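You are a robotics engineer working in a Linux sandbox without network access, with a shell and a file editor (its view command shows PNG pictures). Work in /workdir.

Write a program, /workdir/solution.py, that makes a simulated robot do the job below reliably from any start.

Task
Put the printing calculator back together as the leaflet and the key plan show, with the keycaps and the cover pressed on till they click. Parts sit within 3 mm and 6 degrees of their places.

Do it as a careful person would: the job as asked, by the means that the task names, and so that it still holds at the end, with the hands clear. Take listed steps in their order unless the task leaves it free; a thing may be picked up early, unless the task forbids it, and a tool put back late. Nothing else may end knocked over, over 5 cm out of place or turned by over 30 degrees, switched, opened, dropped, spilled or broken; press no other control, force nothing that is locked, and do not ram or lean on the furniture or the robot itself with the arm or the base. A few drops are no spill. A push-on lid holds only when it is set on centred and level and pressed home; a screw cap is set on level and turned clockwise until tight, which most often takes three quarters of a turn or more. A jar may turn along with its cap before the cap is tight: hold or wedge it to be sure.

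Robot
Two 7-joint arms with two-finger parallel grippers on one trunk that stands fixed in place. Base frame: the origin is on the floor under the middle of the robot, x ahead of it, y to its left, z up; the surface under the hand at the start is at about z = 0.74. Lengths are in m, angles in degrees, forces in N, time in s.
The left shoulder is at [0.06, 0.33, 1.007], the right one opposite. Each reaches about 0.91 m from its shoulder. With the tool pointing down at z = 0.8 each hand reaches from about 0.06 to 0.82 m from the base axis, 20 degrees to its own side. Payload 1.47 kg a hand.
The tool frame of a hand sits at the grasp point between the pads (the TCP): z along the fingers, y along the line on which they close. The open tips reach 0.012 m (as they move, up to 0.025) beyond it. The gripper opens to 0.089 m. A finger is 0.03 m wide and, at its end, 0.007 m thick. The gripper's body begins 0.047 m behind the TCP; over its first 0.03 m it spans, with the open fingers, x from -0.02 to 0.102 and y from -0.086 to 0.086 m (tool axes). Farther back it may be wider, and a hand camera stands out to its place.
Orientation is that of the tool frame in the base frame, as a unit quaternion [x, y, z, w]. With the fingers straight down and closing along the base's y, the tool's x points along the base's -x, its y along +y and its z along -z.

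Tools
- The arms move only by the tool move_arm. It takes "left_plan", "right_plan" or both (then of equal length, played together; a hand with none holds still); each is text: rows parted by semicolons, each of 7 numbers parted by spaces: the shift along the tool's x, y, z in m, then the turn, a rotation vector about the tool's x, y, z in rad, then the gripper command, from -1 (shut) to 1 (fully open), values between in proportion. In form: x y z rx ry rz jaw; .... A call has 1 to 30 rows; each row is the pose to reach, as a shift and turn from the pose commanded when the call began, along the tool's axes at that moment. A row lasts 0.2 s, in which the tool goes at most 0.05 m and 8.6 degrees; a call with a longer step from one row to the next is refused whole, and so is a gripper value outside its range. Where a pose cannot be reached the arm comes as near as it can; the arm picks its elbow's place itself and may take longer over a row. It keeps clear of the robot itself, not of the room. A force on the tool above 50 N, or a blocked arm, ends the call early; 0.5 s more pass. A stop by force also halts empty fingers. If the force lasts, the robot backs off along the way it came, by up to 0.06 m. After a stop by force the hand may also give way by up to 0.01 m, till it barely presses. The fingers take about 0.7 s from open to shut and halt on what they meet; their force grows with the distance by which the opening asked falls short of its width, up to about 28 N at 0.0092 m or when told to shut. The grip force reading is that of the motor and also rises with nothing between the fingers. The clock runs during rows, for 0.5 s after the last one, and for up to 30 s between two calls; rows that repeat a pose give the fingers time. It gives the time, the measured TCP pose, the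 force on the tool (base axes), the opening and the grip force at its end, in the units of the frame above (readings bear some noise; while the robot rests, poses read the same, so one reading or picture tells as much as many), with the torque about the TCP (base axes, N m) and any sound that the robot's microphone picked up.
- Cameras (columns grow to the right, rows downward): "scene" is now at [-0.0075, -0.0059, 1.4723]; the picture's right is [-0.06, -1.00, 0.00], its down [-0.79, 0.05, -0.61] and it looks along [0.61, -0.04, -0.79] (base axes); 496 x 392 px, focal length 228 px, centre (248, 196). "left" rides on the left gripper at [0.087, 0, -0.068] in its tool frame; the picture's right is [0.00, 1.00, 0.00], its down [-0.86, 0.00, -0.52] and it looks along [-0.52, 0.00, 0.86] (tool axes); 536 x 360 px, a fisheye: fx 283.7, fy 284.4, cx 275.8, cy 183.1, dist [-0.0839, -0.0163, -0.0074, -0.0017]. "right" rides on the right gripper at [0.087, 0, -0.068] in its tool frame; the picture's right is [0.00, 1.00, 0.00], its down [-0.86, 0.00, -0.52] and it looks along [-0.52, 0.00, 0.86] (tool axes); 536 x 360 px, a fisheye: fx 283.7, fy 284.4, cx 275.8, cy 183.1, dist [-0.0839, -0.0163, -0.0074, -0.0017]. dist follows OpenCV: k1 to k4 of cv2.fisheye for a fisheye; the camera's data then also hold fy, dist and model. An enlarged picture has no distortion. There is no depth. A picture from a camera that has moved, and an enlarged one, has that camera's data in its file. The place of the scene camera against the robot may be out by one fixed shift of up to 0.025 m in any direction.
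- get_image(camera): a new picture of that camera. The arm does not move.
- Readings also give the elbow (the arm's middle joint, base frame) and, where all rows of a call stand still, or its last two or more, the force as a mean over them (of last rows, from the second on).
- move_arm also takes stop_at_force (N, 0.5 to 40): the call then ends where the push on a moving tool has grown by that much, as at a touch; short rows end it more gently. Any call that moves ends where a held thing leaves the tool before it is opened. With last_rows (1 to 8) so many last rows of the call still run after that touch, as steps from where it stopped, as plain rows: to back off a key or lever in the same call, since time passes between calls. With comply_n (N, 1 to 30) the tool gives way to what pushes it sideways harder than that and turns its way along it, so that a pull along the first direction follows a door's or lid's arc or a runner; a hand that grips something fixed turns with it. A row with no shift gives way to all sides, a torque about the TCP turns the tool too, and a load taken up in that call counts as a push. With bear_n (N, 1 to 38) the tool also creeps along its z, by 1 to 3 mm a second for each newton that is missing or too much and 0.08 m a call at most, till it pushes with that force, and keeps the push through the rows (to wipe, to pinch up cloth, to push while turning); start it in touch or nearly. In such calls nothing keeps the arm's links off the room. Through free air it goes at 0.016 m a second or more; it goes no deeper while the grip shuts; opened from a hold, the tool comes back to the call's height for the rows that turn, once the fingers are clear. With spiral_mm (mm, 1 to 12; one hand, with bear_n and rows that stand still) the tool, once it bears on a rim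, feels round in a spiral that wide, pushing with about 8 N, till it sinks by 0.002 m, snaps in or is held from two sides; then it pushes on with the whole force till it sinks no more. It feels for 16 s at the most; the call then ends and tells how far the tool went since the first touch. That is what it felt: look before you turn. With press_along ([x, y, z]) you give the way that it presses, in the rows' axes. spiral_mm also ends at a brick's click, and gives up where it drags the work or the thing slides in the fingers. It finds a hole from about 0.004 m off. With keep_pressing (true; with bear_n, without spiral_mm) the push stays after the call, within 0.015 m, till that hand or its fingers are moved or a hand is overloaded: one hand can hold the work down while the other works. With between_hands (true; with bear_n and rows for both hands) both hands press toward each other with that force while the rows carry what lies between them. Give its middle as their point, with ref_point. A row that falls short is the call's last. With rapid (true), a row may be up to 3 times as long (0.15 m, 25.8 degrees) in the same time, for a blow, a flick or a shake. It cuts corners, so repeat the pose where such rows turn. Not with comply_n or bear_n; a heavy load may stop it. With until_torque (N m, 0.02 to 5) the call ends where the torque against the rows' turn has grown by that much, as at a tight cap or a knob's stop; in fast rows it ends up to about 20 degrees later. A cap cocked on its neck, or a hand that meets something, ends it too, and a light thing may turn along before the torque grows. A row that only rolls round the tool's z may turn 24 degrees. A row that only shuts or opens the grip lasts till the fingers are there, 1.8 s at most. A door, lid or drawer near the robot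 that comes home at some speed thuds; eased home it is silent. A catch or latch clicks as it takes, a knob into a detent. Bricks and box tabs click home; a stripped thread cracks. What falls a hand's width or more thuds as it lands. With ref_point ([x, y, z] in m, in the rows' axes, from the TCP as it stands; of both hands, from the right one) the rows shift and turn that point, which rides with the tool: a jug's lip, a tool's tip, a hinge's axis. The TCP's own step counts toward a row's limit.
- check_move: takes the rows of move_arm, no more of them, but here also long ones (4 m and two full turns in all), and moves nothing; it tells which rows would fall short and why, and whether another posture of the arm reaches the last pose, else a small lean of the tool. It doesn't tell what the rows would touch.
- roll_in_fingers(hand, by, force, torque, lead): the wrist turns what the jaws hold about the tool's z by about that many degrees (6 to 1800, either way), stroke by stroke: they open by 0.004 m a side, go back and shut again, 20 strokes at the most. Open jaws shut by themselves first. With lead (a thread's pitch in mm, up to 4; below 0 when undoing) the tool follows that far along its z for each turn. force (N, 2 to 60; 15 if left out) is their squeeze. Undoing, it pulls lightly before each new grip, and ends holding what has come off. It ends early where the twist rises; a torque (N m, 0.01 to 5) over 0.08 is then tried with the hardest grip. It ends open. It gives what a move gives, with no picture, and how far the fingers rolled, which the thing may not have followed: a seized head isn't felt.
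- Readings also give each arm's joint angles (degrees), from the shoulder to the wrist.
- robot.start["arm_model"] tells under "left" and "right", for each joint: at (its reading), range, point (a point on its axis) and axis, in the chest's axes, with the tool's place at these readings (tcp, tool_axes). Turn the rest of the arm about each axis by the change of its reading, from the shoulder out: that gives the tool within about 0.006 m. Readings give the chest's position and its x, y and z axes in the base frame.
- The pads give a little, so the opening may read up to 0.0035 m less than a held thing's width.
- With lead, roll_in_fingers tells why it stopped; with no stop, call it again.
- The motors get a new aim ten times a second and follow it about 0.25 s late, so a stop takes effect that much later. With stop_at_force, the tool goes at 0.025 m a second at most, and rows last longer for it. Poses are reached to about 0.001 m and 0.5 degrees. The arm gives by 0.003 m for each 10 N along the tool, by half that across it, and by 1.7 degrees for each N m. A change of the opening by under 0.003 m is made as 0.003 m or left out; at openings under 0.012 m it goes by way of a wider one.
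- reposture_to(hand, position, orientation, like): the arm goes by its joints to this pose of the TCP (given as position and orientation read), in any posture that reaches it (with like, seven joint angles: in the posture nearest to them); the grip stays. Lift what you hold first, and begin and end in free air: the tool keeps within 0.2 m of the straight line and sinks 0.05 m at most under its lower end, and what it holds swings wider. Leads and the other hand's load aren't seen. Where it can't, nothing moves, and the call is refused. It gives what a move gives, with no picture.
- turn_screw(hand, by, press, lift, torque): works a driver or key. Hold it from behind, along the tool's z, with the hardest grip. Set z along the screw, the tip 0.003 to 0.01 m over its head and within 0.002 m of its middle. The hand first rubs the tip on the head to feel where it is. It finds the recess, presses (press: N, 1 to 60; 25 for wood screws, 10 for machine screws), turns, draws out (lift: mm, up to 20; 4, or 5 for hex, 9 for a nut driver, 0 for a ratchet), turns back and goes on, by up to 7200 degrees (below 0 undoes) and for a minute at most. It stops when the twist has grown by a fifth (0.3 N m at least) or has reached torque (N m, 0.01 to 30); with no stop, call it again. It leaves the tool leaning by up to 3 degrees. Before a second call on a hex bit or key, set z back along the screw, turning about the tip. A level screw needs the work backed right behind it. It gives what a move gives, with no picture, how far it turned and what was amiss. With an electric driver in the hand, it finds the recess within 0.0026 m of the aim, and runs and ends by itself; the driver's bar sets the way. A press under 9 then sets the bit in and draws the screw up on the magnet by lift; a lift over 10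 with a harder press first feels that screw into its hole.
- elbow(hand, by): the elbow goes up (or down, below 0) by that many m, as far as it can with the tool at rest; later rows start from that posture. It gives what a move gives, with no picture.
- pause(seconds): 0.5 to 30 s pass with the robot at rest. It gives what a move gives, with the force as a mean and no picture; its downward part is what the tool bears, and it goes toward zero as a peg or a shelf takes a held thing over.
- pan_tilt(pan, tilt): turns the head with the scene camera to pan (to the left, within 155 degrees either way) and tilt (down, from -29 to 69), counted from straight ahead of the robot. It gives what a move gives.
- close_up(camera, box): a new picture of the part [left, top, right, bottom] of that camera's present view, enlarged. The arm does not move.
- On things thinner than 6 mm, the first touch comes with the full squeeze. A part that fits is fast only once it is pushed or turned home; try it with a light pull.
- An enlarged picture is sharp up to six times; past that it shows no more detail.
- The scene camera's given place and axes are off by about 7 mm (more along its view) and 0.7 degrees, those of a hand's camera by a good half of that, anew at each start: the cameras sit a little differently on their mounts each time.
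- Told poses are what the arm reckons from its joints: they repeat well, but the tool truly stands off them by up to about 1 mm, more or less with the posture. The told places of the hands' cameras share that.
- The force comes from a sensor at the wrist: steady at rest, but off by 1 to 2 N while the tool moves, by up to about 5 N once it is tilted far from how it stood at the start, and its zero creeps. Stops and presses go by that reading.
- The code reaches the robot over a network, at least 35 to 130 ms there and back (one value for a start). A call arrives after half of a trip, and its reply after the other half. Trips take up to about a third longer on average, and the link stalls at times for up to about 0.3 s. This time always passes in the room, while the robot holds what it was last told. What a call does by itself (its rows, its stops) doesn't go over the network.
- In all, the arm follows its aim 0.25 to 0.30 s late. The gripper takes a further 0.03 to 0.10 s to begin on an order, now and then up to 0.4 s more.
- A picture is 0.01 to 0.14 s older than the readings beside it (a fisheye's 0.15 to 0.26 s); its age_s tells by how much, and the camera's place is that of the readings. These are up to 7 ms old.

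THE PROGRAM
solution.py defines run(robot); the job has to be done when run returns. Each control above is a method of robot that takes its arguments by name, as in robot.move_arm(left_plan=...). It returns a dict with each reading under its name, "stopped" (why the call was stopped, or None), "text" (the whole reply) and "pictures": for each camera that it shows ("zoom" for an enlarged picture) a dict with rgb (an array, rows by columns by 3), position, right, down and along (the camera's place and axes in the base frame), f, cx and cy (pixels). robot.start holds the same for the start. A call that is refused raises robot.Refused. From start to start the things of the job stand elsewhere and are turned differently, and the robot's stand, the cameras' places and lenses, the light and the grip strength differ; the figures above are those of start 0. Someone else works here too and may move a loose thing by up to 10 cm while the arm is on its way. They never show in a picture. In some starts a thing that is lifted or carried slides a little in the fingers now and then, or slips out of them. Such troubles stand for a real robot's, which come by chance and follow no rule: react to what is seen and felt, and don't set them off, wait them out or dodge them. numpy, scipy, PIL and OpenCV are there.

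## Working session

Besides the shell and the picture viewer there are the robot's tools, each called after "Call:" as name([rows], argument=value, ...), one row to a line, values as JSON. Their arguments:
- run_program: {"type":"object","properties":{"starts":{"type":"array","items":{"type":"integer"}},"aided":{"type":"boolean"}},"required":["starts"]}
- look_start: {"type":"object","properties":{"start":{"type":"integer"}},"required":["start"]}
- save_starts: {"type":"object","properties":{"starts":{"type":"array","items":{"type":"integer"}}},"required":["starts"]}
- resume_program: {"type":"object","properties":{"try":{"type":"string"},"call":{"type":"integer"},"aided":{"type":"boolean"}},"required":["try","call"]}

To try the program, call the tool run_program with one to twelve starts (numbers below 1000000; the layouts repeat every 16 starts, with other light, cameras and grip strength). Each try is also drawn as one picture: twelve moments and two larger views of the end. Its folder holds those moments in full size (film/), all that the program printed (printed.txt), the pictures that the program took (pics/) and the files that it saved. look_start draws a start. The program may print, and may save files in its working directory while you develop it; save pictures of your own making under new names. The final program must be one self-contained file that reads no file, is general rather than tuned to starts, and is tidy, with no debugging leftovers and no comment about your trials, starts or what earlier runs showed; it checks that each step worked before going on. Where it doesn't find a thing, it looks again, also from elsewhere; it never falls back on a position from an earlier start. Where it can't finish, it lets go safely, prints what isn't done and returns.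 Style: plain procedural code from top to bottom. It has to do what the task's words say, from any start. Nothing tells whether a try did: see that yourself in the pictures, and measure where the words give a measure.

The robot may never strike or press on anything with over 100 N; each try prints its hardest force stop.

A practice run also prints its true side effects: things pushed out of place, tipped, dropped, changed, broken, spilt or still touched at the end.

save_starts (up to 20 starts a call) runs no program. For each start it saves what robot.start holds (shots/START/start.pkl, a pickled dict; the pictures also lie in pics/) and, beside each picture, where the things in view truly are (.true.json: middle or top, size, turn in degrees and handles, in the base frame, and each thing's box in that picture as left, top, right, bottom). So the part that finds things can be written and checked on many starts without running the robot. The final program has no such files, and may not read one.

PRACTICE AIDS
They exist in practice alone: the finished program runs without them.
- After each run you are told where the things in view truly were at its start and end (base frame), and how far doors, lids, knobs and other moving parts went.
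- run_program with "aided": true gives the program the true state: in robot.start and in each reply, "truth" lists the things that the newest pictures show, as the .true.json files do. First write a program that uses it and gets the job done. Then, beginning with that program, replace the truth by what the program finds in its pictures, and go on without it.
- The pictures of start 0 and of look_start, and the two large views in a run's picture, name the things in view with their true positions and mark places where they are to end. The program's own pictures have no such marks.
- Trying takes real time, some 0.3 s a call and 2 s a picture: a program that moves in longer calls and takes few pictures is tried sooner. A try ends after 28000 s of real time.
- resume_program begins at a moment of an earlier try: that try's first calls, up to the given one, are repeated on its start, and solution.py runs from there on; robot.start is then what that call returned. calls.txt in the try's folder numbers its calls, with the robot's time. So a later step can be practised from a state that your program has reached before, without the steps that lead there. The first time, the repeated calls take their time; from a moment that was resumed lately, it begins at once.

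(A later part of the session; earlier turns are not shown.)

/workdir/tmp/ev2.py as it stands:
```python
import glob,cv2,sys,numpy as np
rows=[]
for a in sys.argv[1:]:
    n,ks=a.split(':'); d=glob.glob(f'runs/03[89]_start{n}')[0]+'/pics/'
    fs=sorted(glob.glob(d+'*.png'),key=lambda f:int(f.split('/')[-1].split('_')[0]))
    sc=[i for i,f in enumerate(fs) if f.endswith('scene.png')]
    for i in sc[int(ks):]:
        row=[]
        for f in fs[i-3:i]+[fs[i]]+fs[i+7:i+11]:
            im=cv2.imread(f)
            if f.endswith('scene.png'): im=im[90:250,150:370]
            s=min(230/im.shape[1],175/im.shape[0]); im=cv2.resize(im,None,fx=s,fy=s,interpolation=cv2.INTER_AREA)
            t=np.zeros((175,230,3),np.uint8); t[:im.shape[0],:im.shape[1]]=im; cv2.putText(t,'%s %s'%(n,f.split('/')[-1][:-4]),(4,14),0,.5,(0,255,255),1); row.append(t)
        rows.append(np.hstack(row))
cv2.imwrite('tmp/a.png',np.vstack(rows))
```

View /workdir/tmp/b.png

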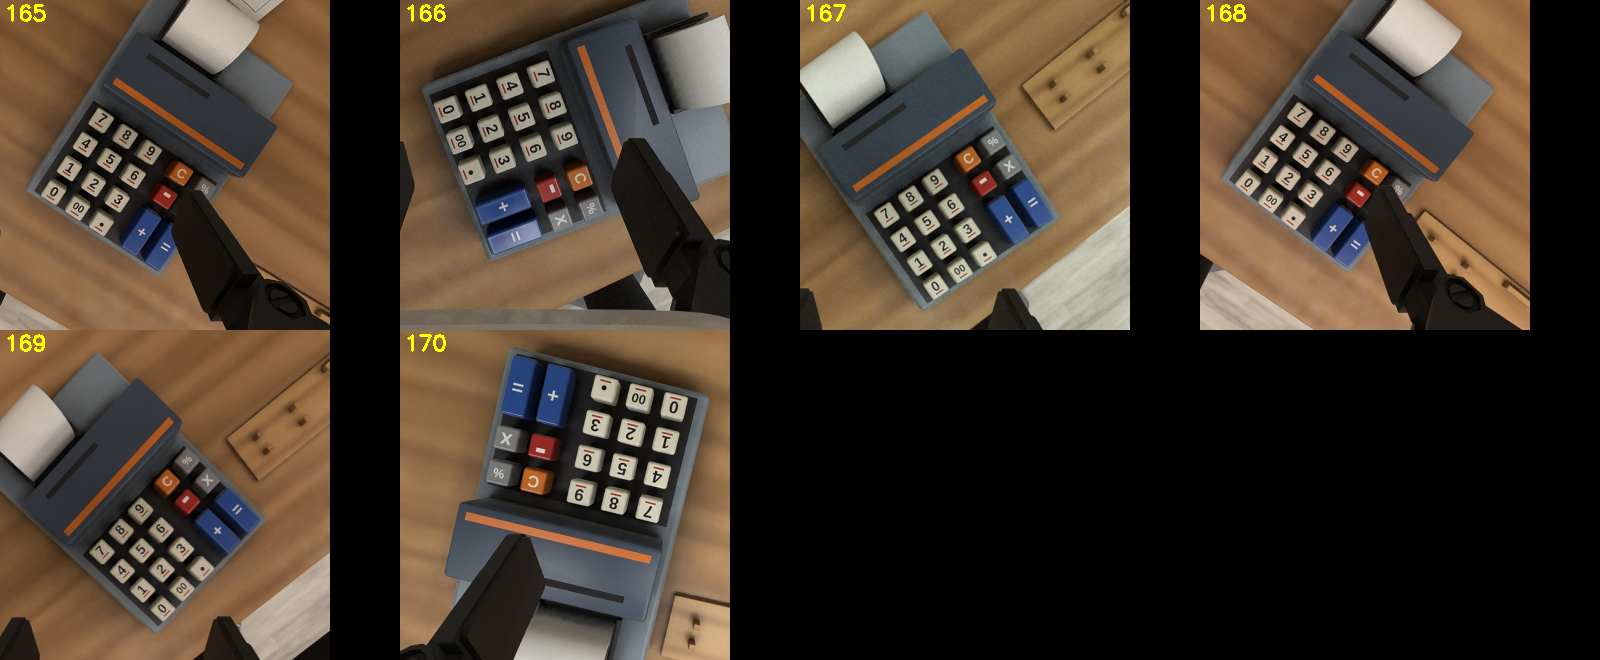

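View /workdir/tmp/a.png

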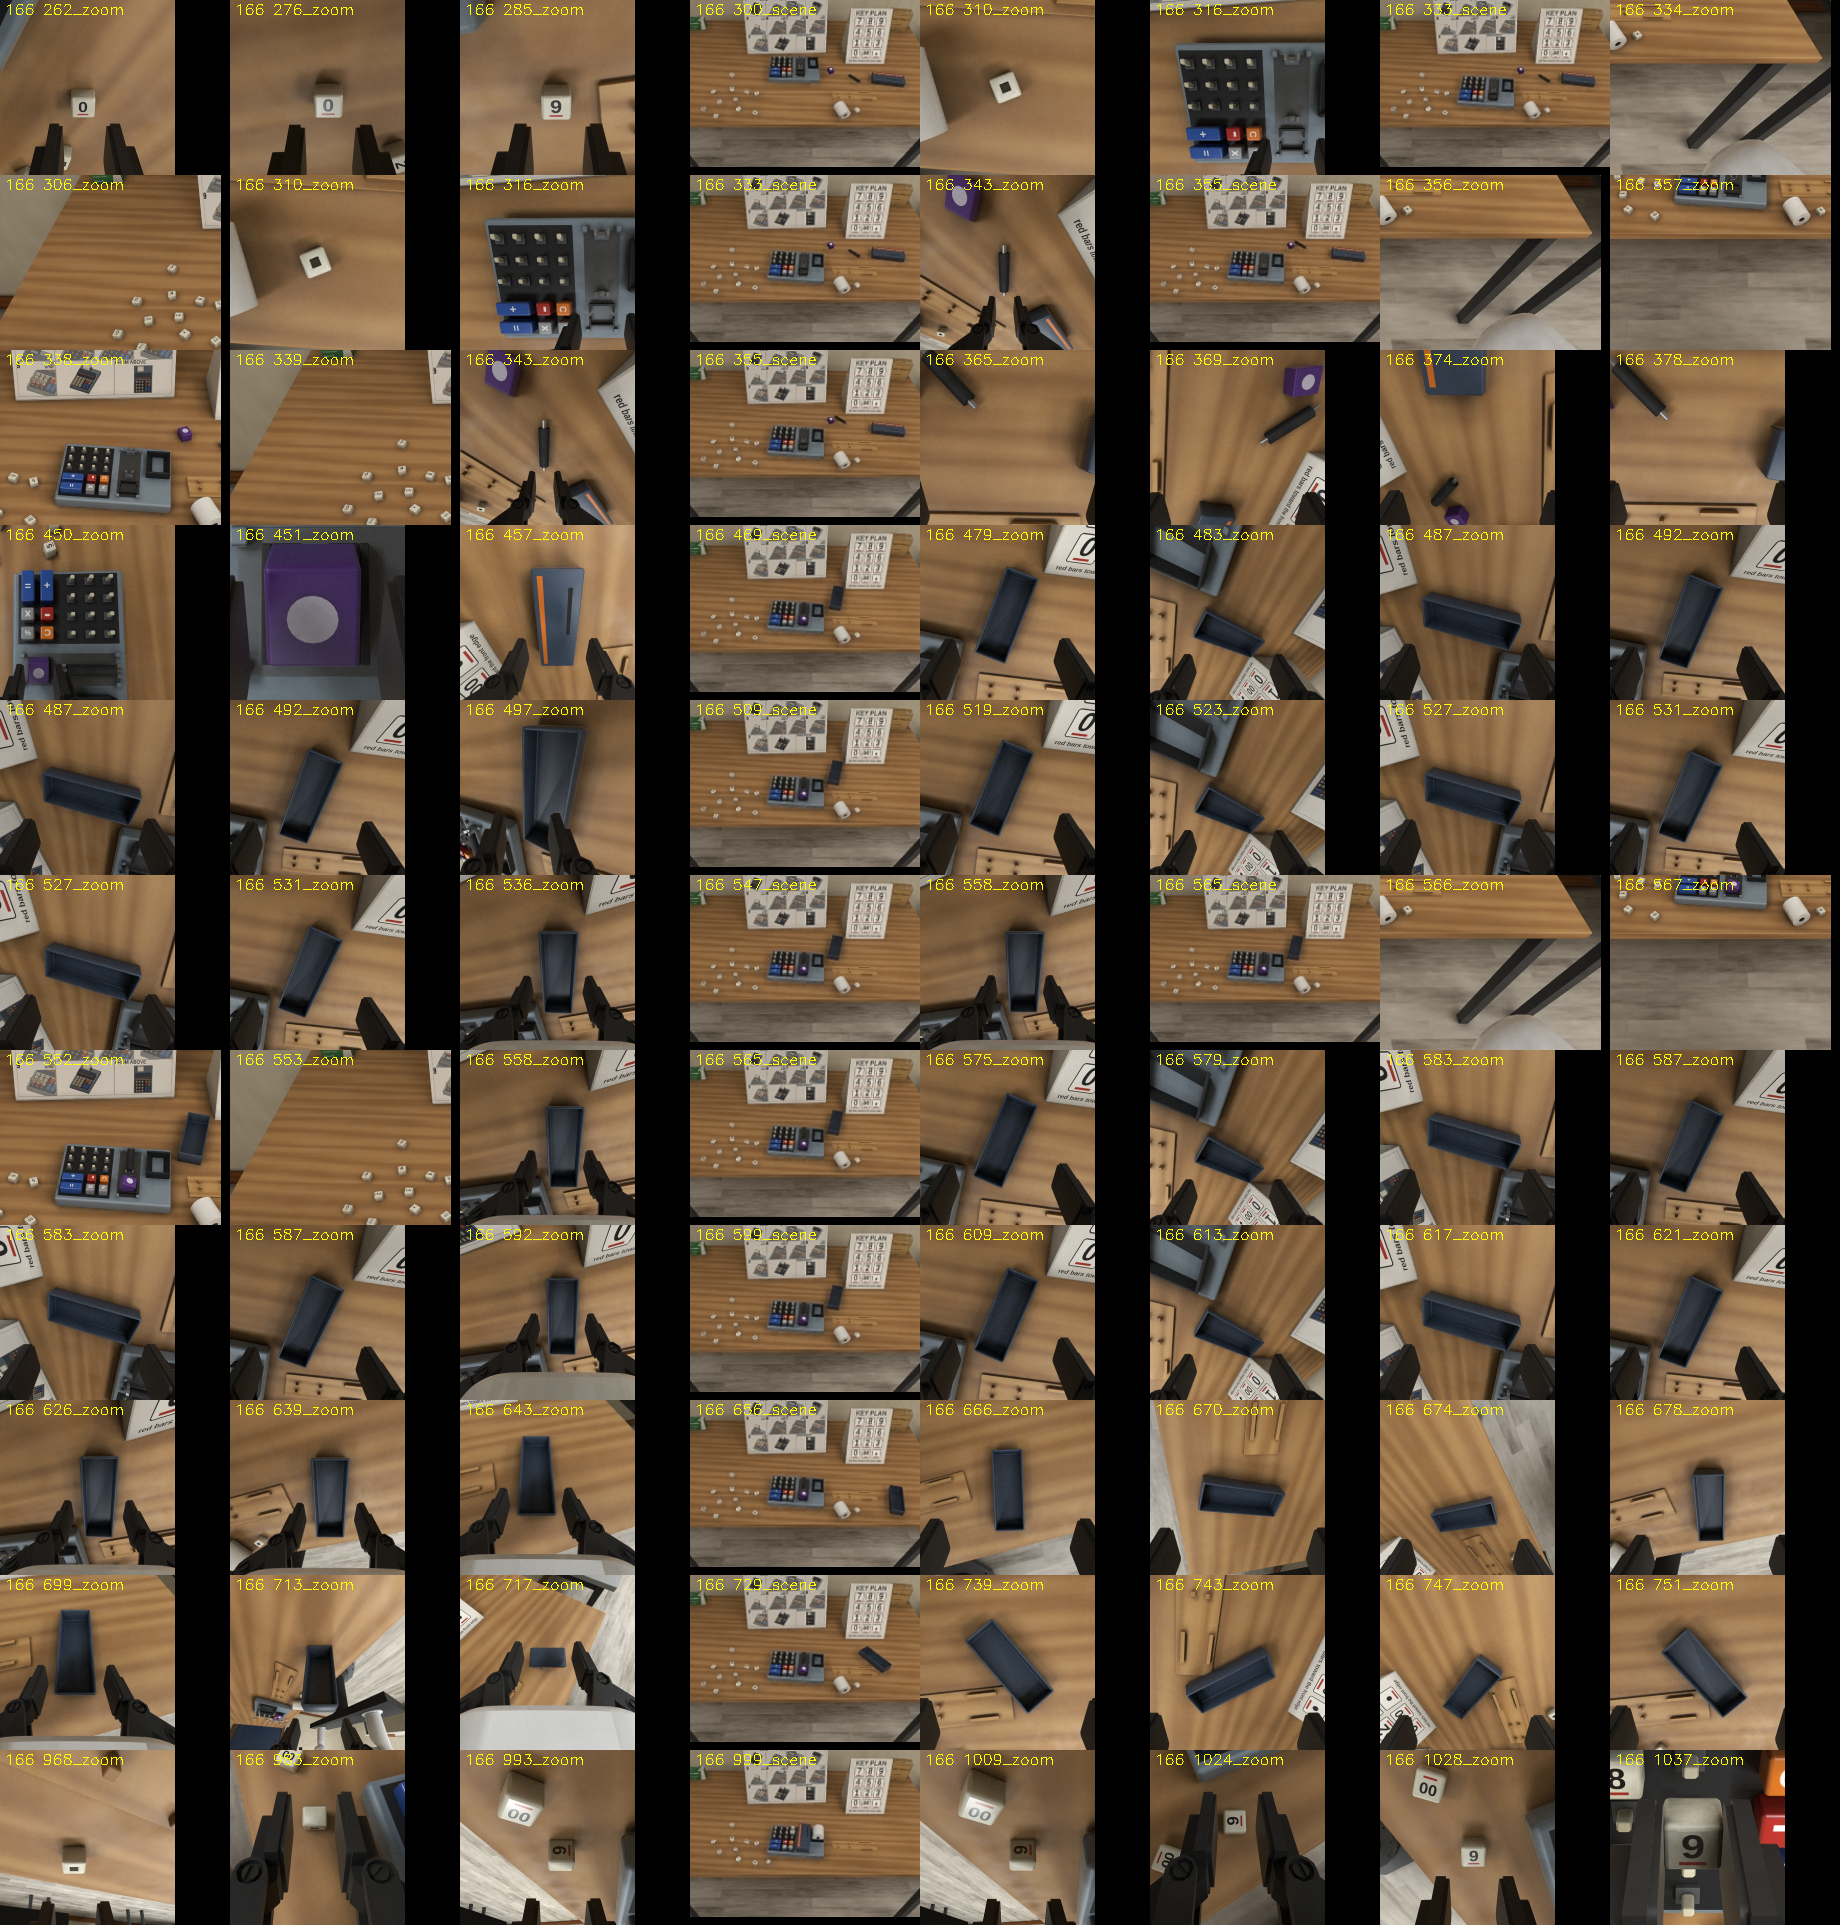

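```bash
cd /workdir; sed -n 405,700p runs/039_start166/calls.txt | awk '{printf "%s %s %s; ", $1,$2,substr($4,1,4)}' | sed 's/pan_/\nPAN/g' | cut -c1-1500; python tmp/ev2.py 165:4 167:4 169:4 170:4; grep -v '# DBG$' src/g_plan.py
```

```text
405 579.5 clos; 406 581.1 move; 407 583.7 repo; 408 586.1 repo; 409 588.3 move; 410 588.3 clos; 411 591.0 move; 412 593.6 move; 413 594.9 move; 414 595.9 move; 415 598.7 move; 416 600.3 move; 417 601.8 repo; 418 603.7 repo; 419 605.4 repo; 420 606.5 move; 421 607.6 
PAN; 422 607.6 get_; 423 607.7 clos; 424 607.7 clos; 425 607.8 clos; 426 607.8 clos; 427 607.9 clos; 428 607.9 clos; 429 613.7 repo; 430 615.6 repo; 431 618.6 move; 432 618.6 clos; 433 622.1 move; 434 624.8 repo; 435 626.6 move; 436 626.6 clos; 437 629.9 move; 438 634.6 repo; 439 636.2 move; 440 636.2 clos; 441 638.3 move; 442 641.0 repo; 443 642.4 move; 444 642.5 clos; 445 673.8 move; 446 675.0 repo; 447 677.6 move; 448 677.6 clos; 449 681.3 move; 450 683.9 move; 451 685.1 move; 452 686.0 move; 453 687.8 move; 454 689.4 move; 455 691.9 repo; 456 693.4 repo; 457 694.8 repo; 458 696.7 move; 459 697.8 
PAN; 460 697.8 get_; 461 697.9 clos; 462 697.9 clos; 463 697.9 clos; 464 698.0 clos; 465 698.0 clos; 466 698.1 clos; 467 704.7 repo; 468 706.3 repo; 469 709.5 move; 470 709.5 clos; 471 712.9 move; 472 715.7 repo; 473 717.2 move; 474 717.3 clos; 475 720.4 move; 476 725.1 repo; 477 726.7 move; 478 726.7 clos; 479 729.8 move; 480 732.5 repo; 481 734.1 move; 482 734.1 clos; 483 765.3 move; 484 766.6 repo; 485 768.7 move; 486 768.8 clos; 487 771.9 move; 488 774.2 move; 489 775.4 move; 490 777.0 move; 491 778.5 move; 492 780.6 repo; 493 782.2 repo; 494 783.8 repo; 495 785.0 move; 496 786.0 
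PAN; 497 786.0 get_; 498 786.1 clos; 499 786.1 clos; 500 786.2 clos; 501 786.2 clos; 502 786.3 clos; 503 786.3 clos; 504 794.0 repo; 505 795.6 repo; 506 798.4 repo; 507 800.8 move; 508 800.8 clos; 509 804.6 move; 510 807.5 repo; 511 809.7 repo; 512 811.1 repo; 513 813.1 move; 514 814.1 
PAN; 515 814.2 get_; 516 814.2 clos; 517 814.3 clos; 518 814.3 clos; 519 814.4 clos; 520 814.4 clos; 521 814.5 clos; 522 821.4 repo; 523 823.0 repo; 524 826.0 move; 525 826.0 clos; 526 829.7 move; 527 832.4 repo; 528 834.0 move; 529 834.0 clos; 530 837.5 move; 531 842.1 repo; 532 843.5 move; 533 843.5 clos; 534 846.8 move; 535 849.5 repo; 536 850.9 move; 537 851.0 clos; 538 882.1 move; 539 883.5 repo; 540 885.9 move; 541 885.9 clos; 542 889.5 move; 543 891.2 repo; 544 892.5 repo; 545 894.8 repo; 546 896.7 move; 547 897.8 
PAN; 548 897.8 get_; 549 897.9 clos; 550 897.9 clos; 551 898.0 clos; 552 898.0 clos; 553 898.1 clos; 554 898.1 clos; 555 904.0 repo; 556 905.7 repo; 557 907.9 move; 558 907.9 clos; 559 911.5 move; 560 914.2 repo; 561 915.8 move; 562 915.8 clos; 563 919.2 move; 564 923.9 repo; 565 925.5 move; 566 925.5 clos; 567 928.6 move; 568 931.3 repo; 569 932.7 move; 570 932.8 clos; 571 964.0 move; 572 965.2 repo; 573 967.8 move; 574 967.8 clos; 575 971.0 move; 576 973.6 move; 577 974.9 move; 578 975.9 move; 579 978.7 move; 580 980.3 move; 581 982.3 repo; 582 984.1 move; 583 985.5 move; 584 987.3 move; 585 988.5 move; 586 990.3 move; 587 990.3 clos; 588 995.1 move; 589 997.4 repo; 590 1000.2 move; 591 1000.2 clos; 592 1001.8 move; 593 1004.3 move; 594 1005.7 move; 595 1006.7 move; 596 1009.5 move; 597 1010.8 move; 598 1012.4 move; 599 1014.4 repo; 600 1015.8 repo; 601 1016.9 move; 602 1018.0 
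PAN; 603 1018.0 get_; 604 1018.1 clos; 605 1018.1 clos; 606 1018.2 clos; 607 1018.2 clos; 608 1018.3 clos; 609 1018.3 clos; 610 1024.7 repo; 611 1026.1 repo; 612 1029.3 move; 613 1029.3 clos; 614 1032.6 move; 615 1035.3 repo; 616 1037.3 move; 617 1037.3 clos; 618 1040.3 move; 619 1044.9 repo; 620 1047.1 move; 621 1047.2 clos; 622 1049.4 move; 623 1052.1 repo; 624 1053.9 move; 625 1053.9 clos; 626 1085.3 repo; 627 1087.7 move; 628 1087.7 clos; 629 1090.5 move; 630 1093.1 move; 631 1094.5 move; 632 1095.5 move; 633 1098.3 move; 634 1099.9 move; 635 1100.7 repo; 636 1102.7 move; 637 1104.0 move; 638 1106.2 move; 639 1107.4 move; 640 1109.2 move; 641 1109.2 clos; 642 1113.4 move; 643 1115.9 repo; 644 1118.9 move; 645 1119.0 clos; 646 1120.4 move; 647 1123.0 move; 648 1124.9 move; 649 1125.9 move; 650 1128.7 move; 651 1131.1 move; 652 1135.1 repo; 653 1136.9 move; 654 1138.3 move; 655 1140.4 move; 656 1141.6 move; 657 1143.4 move; 658 1143.4 clos; 659 1146.8 move; 660 1149.2 repo; 661 1151.0 move; 662 1151.1 clos; 663 1153.7 move; 664 1156.2 move; 665 1157.6 move; 666 1158.6 move; 667 1161.4 move; 668 1163.0 move; 669 1164.4 repo; 670 1166.0 repo; 671 1167.2 repo; 672 1168.4 move; 673 1169.4 
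PAN; 674 1169.5 get_; 675 1169.5 clos; 676 1169.5 clos; 677 1169.6 clos; 678 1169.7 clos; 679 1169.7 clos; 680 1169.8 clos; 681 1175.7 repo; 682 1177.3 repo; 683 1179.7 move; 684 1179.7 clos; 685 1183.4 move; 686 1186.2 repo; 687 1188.4 move; 688 1188.4 clos; 689 1192.1 move; 690 1196.7 repo; 691 1198.7 move; 692 1198.8 clos; 693 1202.3 move; 694 1205.0 repo; 695 1206.6 move; 696 1206.6 clos; 697 1238.0 move; 698 1240.7 repo; 699 1243.9 move; 700 1243.9 clos; 
# ---------------------------------------------------------------- choosing grips

OPENING, HOVER = 8, 45.0
PITCHES = (0, 10, -10, 20, -20, 30, -30, 40, -40, 50, -50)


def tool_on(yaw, pitch, gap, spare):
    """The tool pose whose fingers end level with the origin, pitched about the line on which they close.

    The lower corner of pitched pads lies spare mm beyond the origin.
    """
    pose = turn("z", yaw) @ turn("y", 180 + pitch)
    side = np.sign(-pitch)
    corner = apply(pose, (13 * side, 0, tip_length(gap) - 3))
    return shift(*np.r_[unit(pose[:2, 0]) * side * spare, 3] - corner) @ pose


def grip_at(pose, width, cost=0.0, opening=OPENING, play=2):
    """A way to hold a part: the tool's pose in the part's frame, the width between the pads, and their gap before.

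    The shut pads may stand wider by play.
    """
    return SimpleNamespace(pose=pose, width=width, cost=cost, gap=width + opening, play=play)


@cache
def grips_of(name):
    """The ways to hold a part that stands upright."""
    kind, grips = kind_of(name), []
    for (yaw, width, depth, along), flip, pitch in product(kind.holds, (0, 180), PITCHES):
        spare = min(13, abs(apply(turn("z", yaw), kind.size)[0]) / 4)
        pose = turn("z", yaw) @ shift(along, 0, kind.size[2] / 2 - depth) @ tool_on(flip, pitch, width, spare)
        grips.append(grip_at(pose, width, abs(along) / 15 + abs(depth - kind.holds[0][2]) / 4))
    return grips


@cache
def corner_grips(name):
    """Grips across a corner of the part, by which it can be turned from one face onto the next."""
    kind, grips = kind_of(name), []
    overs = range(0, 360, 90 if name == "cover" else 180)
    for yaw, over, flip, pitch in product(range(0, 360, 90), overs, (0, 180), (35, 55)):
        axes, tool = turn("z", yaw) @ turn("x", over), turn("y", 180 + pitch) @ turn("z", flip)
        size = size_in(name, inv(axes))
        if size[1] + OPENING < FULL_GAP and not (kind.round and yaw % 180):
            depth = (size if kind.round else np.minimum(size, 30)) - 4.2
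            x, _, z = size / 2 - depth - apply(tool, grid((-13, 13), [0], tip_length(size[1]) - 3)).min(0)
            grips.append(grip_at(axes @ shift(x, 0, z) @ tool, size[1]))
    return grips


@cache
def tight_grips(name, face):
    """Grips from this face with just the tips or corners of the pads, for a part that lies between other things."""
    long_holds = {"platen": ([0], [10.5], (0, -20, 20, -24, 24)), "cover": ([0], [11], (0, -35, 35, -65, 65))}
    holds, grips = long_holds.get(name, ((0, 90), (9, 6.5, 4.5), (0, -5, 5))), []
    for yaw, depth, along, flip, pitch in product(*holds, (0, 180), PITCHES):
        axes = inv(FACES_UP[face]) @ turn("z", yaw)
        size = size_in(name, inv(axes))
        pose = axes @ shift(along, 0, size[2] / 2 - depth) @ tool_on(flip, pitch, size[1], 0)
        cost = max(9 - depth, 0) / 1.5 + abs(along) / 10
        if abs(along) < size[0] / 2:
            grips += [grip_at(pose, size[1], cost + (OPENING - opening) / 4, opening) for opening in (OPENING, 4)]
    return grips


@cache
def wall_grips():
    """Grips on a long wall of the cover, for when it lies with its hollow up."""
    wall = (KINDS["cover"].size[1] - COVER_WALL) / 2
    return [grip_at(turn("x", 180) @ shift(y=y) @ tool_on(flip, pitch, COVER_WALL, 0), COVER_WALL, 2, 12)
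            for y, flip, pitch in product((-wall, wall), (0, 180), PITCHES)]


@cache
def slanting_grips(name):
    """Grips that meet a long part at a slant, for more reach."""
    kind, grips = kind_of(name), []
    for part, flip, pitch in product((0.6, -0.6, 1, -1), (0, 180), PITCHES):
        slant = turn("z", 40 * part) @ shift(z=-5) if kind.round else turn("x", 16 * part)
        pose = slant @ tool_on(flip, pitch, kind.size[1], 13)
        grips.append(grip_at(pose, kind.size[1], 2 * abs(part), 40 if kind.round else 16, play=6))
    return grips


def strain(job, hand, tools):
    """How awkward each pose is for this arm; infinite where it, or the hover above it, is out of reach."""
    stretch, spin = wrist(job, hand, tools)
    lean = np.degrees(np.arccos(np.clip(-tools[..., 2, 2], -1, 1)))
    across = np.maximum(-SIDE[hand] * tools[..., 1, 3], 0)
    cost = (lean / 10 + 4 * np.maximum(-tools[..., 2, 0], 0) + (spin / 130) ** 2 + np.maximum(stretch - 610, 0) / 30
            + (across / 150) ** 2)
    possible = within_reach(job, hand, tools) & within_reach(job, hand, shift(z=HOVER) @ tools) & (lean < 68)
    return np.where(possible, cost, np.inf)


def cramp(job, tool, gap, blocks):
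    """How tight it is round the gripper; infinite where it would touch something."""
    space = room(job, tool, gap, blocks)
    return np.inf if space < 0.5 else max(4 - space, 0) / 2


def alike(name, pose):
    """The poses in which the part lies just as it does in this one."""
    rolls = (0, 15, -15) if kind_of(name).round else (0,)
    turns = (0,) if name in STEMS else range(0, 360, kind_of(name).period)
    return [pose @ turn("z", yaw) @ turn("x", roll) for yaw in turns for roll in rolls]


def plan(job, name, start, goal, grips=None):
    """The easiest way to carry a part from the start to the goal; None if there is none."""
    grips = grips or (corner_grips(name) if tumbled(name, start) or tumbled(name, goal) else grips_of(name))
    poses = [np.array(alike(name, end)) for end in (start, goal)]
    tools = [np.array([options @ grip.pose for grip in grips]) for options in poses]
    costs = np.array([strain(job, hand, tools[0])[:, :, None] + strain(job, hand, tools[1])[:, None] for hand in HANDS])
    costs += [[[[grip.cost + 2 * job.failed.count((hand, id(grip)))]] for grip in grips] for hand in HANDS]
    blocks = obstacles(job, but=name)
    tightness = cache(lambda end, g, i: cramp(job, tools[end][g, i], grips[g].gap, blocks))
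    best, best_cost = None, np.inf
    for h, g, i, j in zip(*np.unravel_index(costs.argsort(None), costs.shape)):
        cost = costs[h, g, i, j]
        for end, option in enumerate((i, j)):
            if cost < best_cost:
                cost += tightness(end, g, option)
        if cost < best_cost:
            best_cost = cost
            best = SimpleNamespace(cost=cost, name=name, hand=HANDS[h], grip=grips[g],
                                   start=poses[0][i], goal=poses[1][j])
    return best


def way_to_seat(job, name, start):
    return plan(job, name, start, job.calculator @ shift(z=kind_of(name).free) @ SEATS[name])


def free_places(job, name, yaw, keep_clear):
    """A few places on the table with room for the part, turned so, and for the gripper round it; the handiest first."""
    length, width, height = kind_of(name).size
    places = grid(range(300, 701, 20), range(-480, 481, 20), TABLE + height / 2)
    spine = apply(turn("z", yaw), grid(np.linspace(-0.5, 0.5, 5) * max(length - width, 0), [0], 0))
    points = (spine[:, None] + places).reshape(-1, 3)
    borders = shows(job.map, np.minimum(job.map.to_edge, job.map.to_boards), points)
    space = np.minimum(distances(points, obstacles(job, but=name) + keep_clear), borders - 30)
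    space = space.reshape(len(spine), -1).min(0) - 0.7 * width
    costs = np.maximum(45 - space, 0) / 8 + norm(places[:, :2] - (480, 0), axis=1) / 100
    costs[space < 15] = np.inf
    chosen = []
    while len(chosen) < 5 and costs.min() < np.inf:
        chosen.append(places[costs.argmin()])
        costs[norm(places - chosen[-1], axis=1) < 90] = np.inf
    return chosen


def cost_of(way):
    return way.cost if way else np.inf


def way_aside(job, name, keep_clear=(), falls=FACES_UP[:1], onward=lambda pose: 0, grips=None):
    """The easiest way to a free place on the table, counting what onward gives as the cost of going on from there."""
    best, best_cost = None, np.inf
    for yaw in heading(job.loose[name]) + np.arange(0, 360 if name in STEMS else kind_of(name).period, 45):
        for (rank, place), fall in product(enumerate(free_places(job, name, yaw, list(keep_clear))), falls):
            goal = lying(name, place, yaw, fall)
            way = plan(job, name, job.loose[name], goal, grips)
            cost = cost_of(way) + rank / 2
            if cost < best_cost:
                cost += onward(goal)
            if cost < best_cost:
                best, best_cost = way, cost
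    return best


def way_upright(job, name):
    """A way to lay a fallen part upright, or else onto a side from which it can be."""
    def onward(pose):
        return min(cost_of(plan(job, name, pose, lying(name, pose[:3, 3], yaw))) for yaw in range(0, 360, 45))

    return way_aside(job, name) or way_aside(job, name, falls=FALLS[1:], onward=onward)


def way_out(job, name):
    """A way to take a part that no plain grip gets at, and to lay it on the table with the same face up."""
    start, blocks = job.loose[name], obstacles(job, but=name)
    face = face_up(start)
    slanting = slanting_grips(name) if name in ("platen", "cover") and not tumbled(name, start) else []
    tight = tight_grips(name, face) if name != "roll" else []
    pinching = wall_grips() if name == "cover" and start[2, 2] < -0.7 else []
    grips = [grip for grip in slanting + tight + pinching
             if any(cramp(job, pose @ grip.pose, grip.gap, blocks) < np.inf for pose in alike(name, start))]
    grips = sorted(grips, key=lambda grip: grip.cost)[:150]
    return way_aside(job, name, falls=[FACES_UP[face]], grips=grips) if grips else None


def fingertips_on(job, places, blocks):
    """The hand, and the tool's pose on a place, by which the shut fingertips best bear on these; None if they can't."""
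    options = list(product(HANDS, [tool_on(yaw, pitch, 0, 0) for yaw in range(0, 360, 90) for pitch in PITCHES[:9]]))
    costs = [sum(strain(job, hand, place @ tips) + cramp(job, place @ tips, 0, blocks) for place in places)
             + sum(apart(places[0] @ tips, job.aim[hand])) / 60 for hand, tips in options]
    return options[np.argmin(costs)] if min(costs) < np.inf else None


def way_to_slide(job, name):
    """The best way to slide or roll a part, with the fingertips on its top, to where it is easier to grip; or None."""
    kind, start, blocks = kind_of(name), job.loose[name], obstacles(job, but=name)
    grips = tight_grips(name, face_up(start)) if kind.falls is FALLS else None
    core = apply(start, core_of(name))
    height = (kind.size / 2 / (abs(start[2, :3]) + 1e-9)).min()
    top = shift(*start[:3, 3] - height * DOWN) @ turn("z", heading(start if kind.round else job.calculator))
    if distances(core + 5 * DOWN, [(job.calculator, corners) for corners in KEY_BLOCKS]).min() == 0:
        return None

    def overlap(move):
        return np.count_nonzero(distances(core + move, blocks) == 0)

    def over_case(move):
        return (abs(apply(inv(job.calculator), start[:3, 3] + move)[:2]) < CASE.max(0)[:2] - 5).all()

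    best, best_cost = None, cost_of(plan(job, name, start, start, grips)) - 1
    for bearing in (90, 270) if kind.round else range(0, 360, 45):
        for length in (3, 5, 7, 9, 11, 13, 16, 20, 25, 32, 40):
            move = (top @ turn("z", bearing))[:3, 0] * length
            if length / 15 > best_cost or over_case(move) != over_case(0) or overlap(move) > overlap(0):
                break
            cost = length / 15 + cost_of(plan(job, name, shift(*move) @ start, shift(*move) @ start, grips))
            roll = move * kind.round
            places = [shift(*(move + roll) * part - roll / 2) @ top for part in (0, 0.5, 1)]
            touch = cost < best_cost and fingertips_on(job, places, blocks)
            if touch:
                best = SimpleNamespace(hand=touch[0], tool=places[0] @ touch[1], stroke=move + roll, move=move)
                best_cost = cost
    return best
```

View /workdir/tmp/a.png

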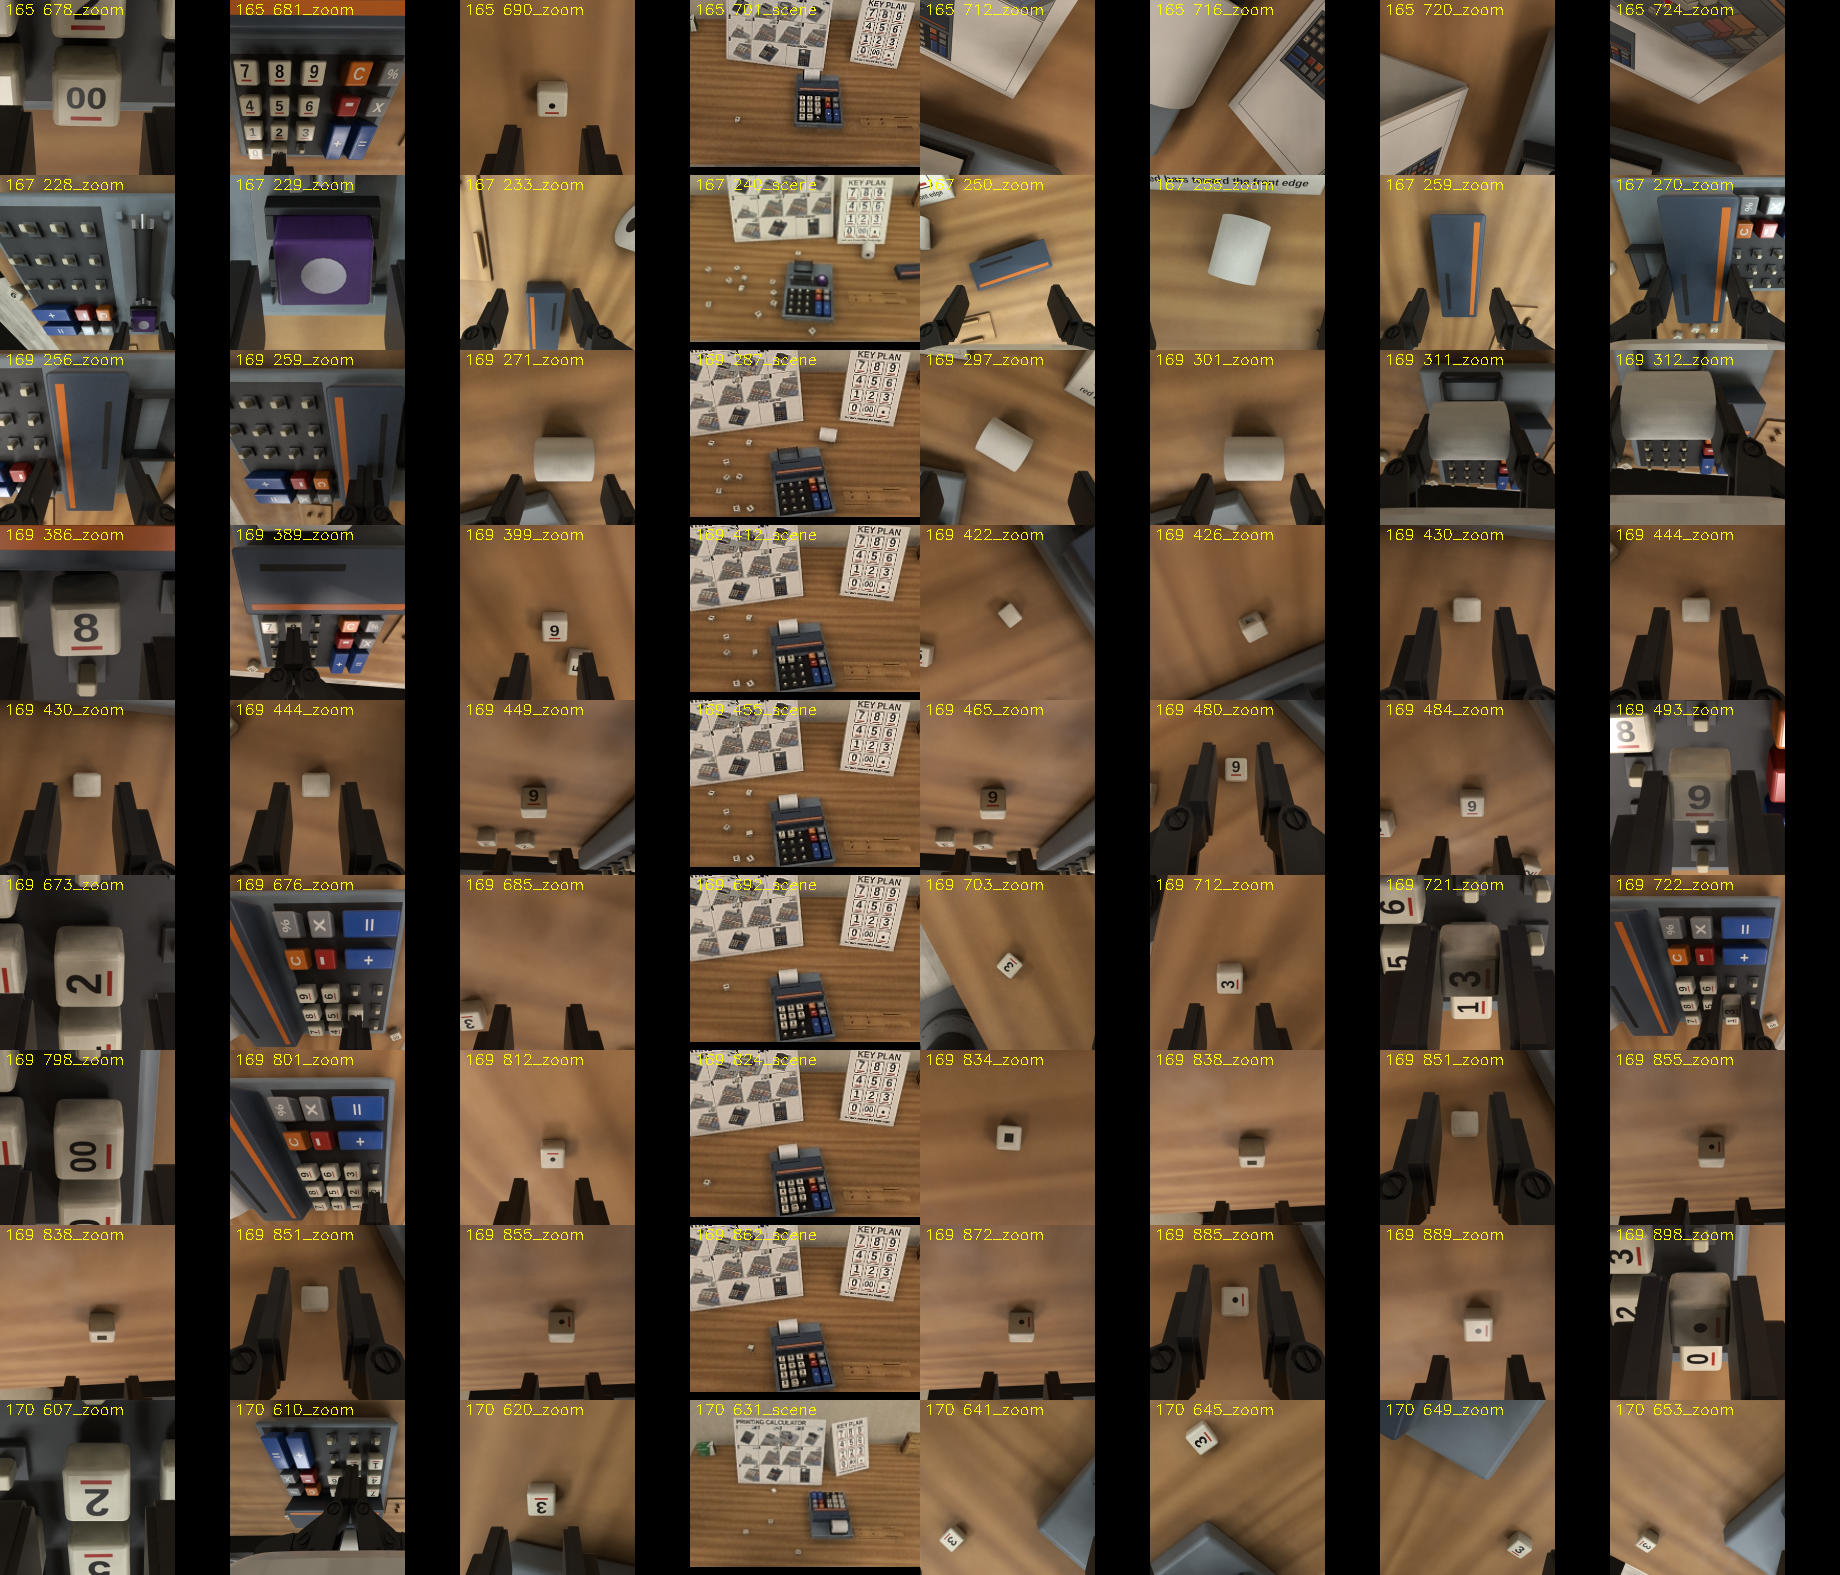

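```bash
cd /workdir; cmp solution.py old/final3.py && cmp solution.py runs/039_start170/solution.py && cmp solution.py runs/038_start155/solution.py && echo "solution.py is the file that was tried"; grep -c -E "DBG|pickle|open\(" solution.py
```

```text
solution.py is the file that was tried
0
```

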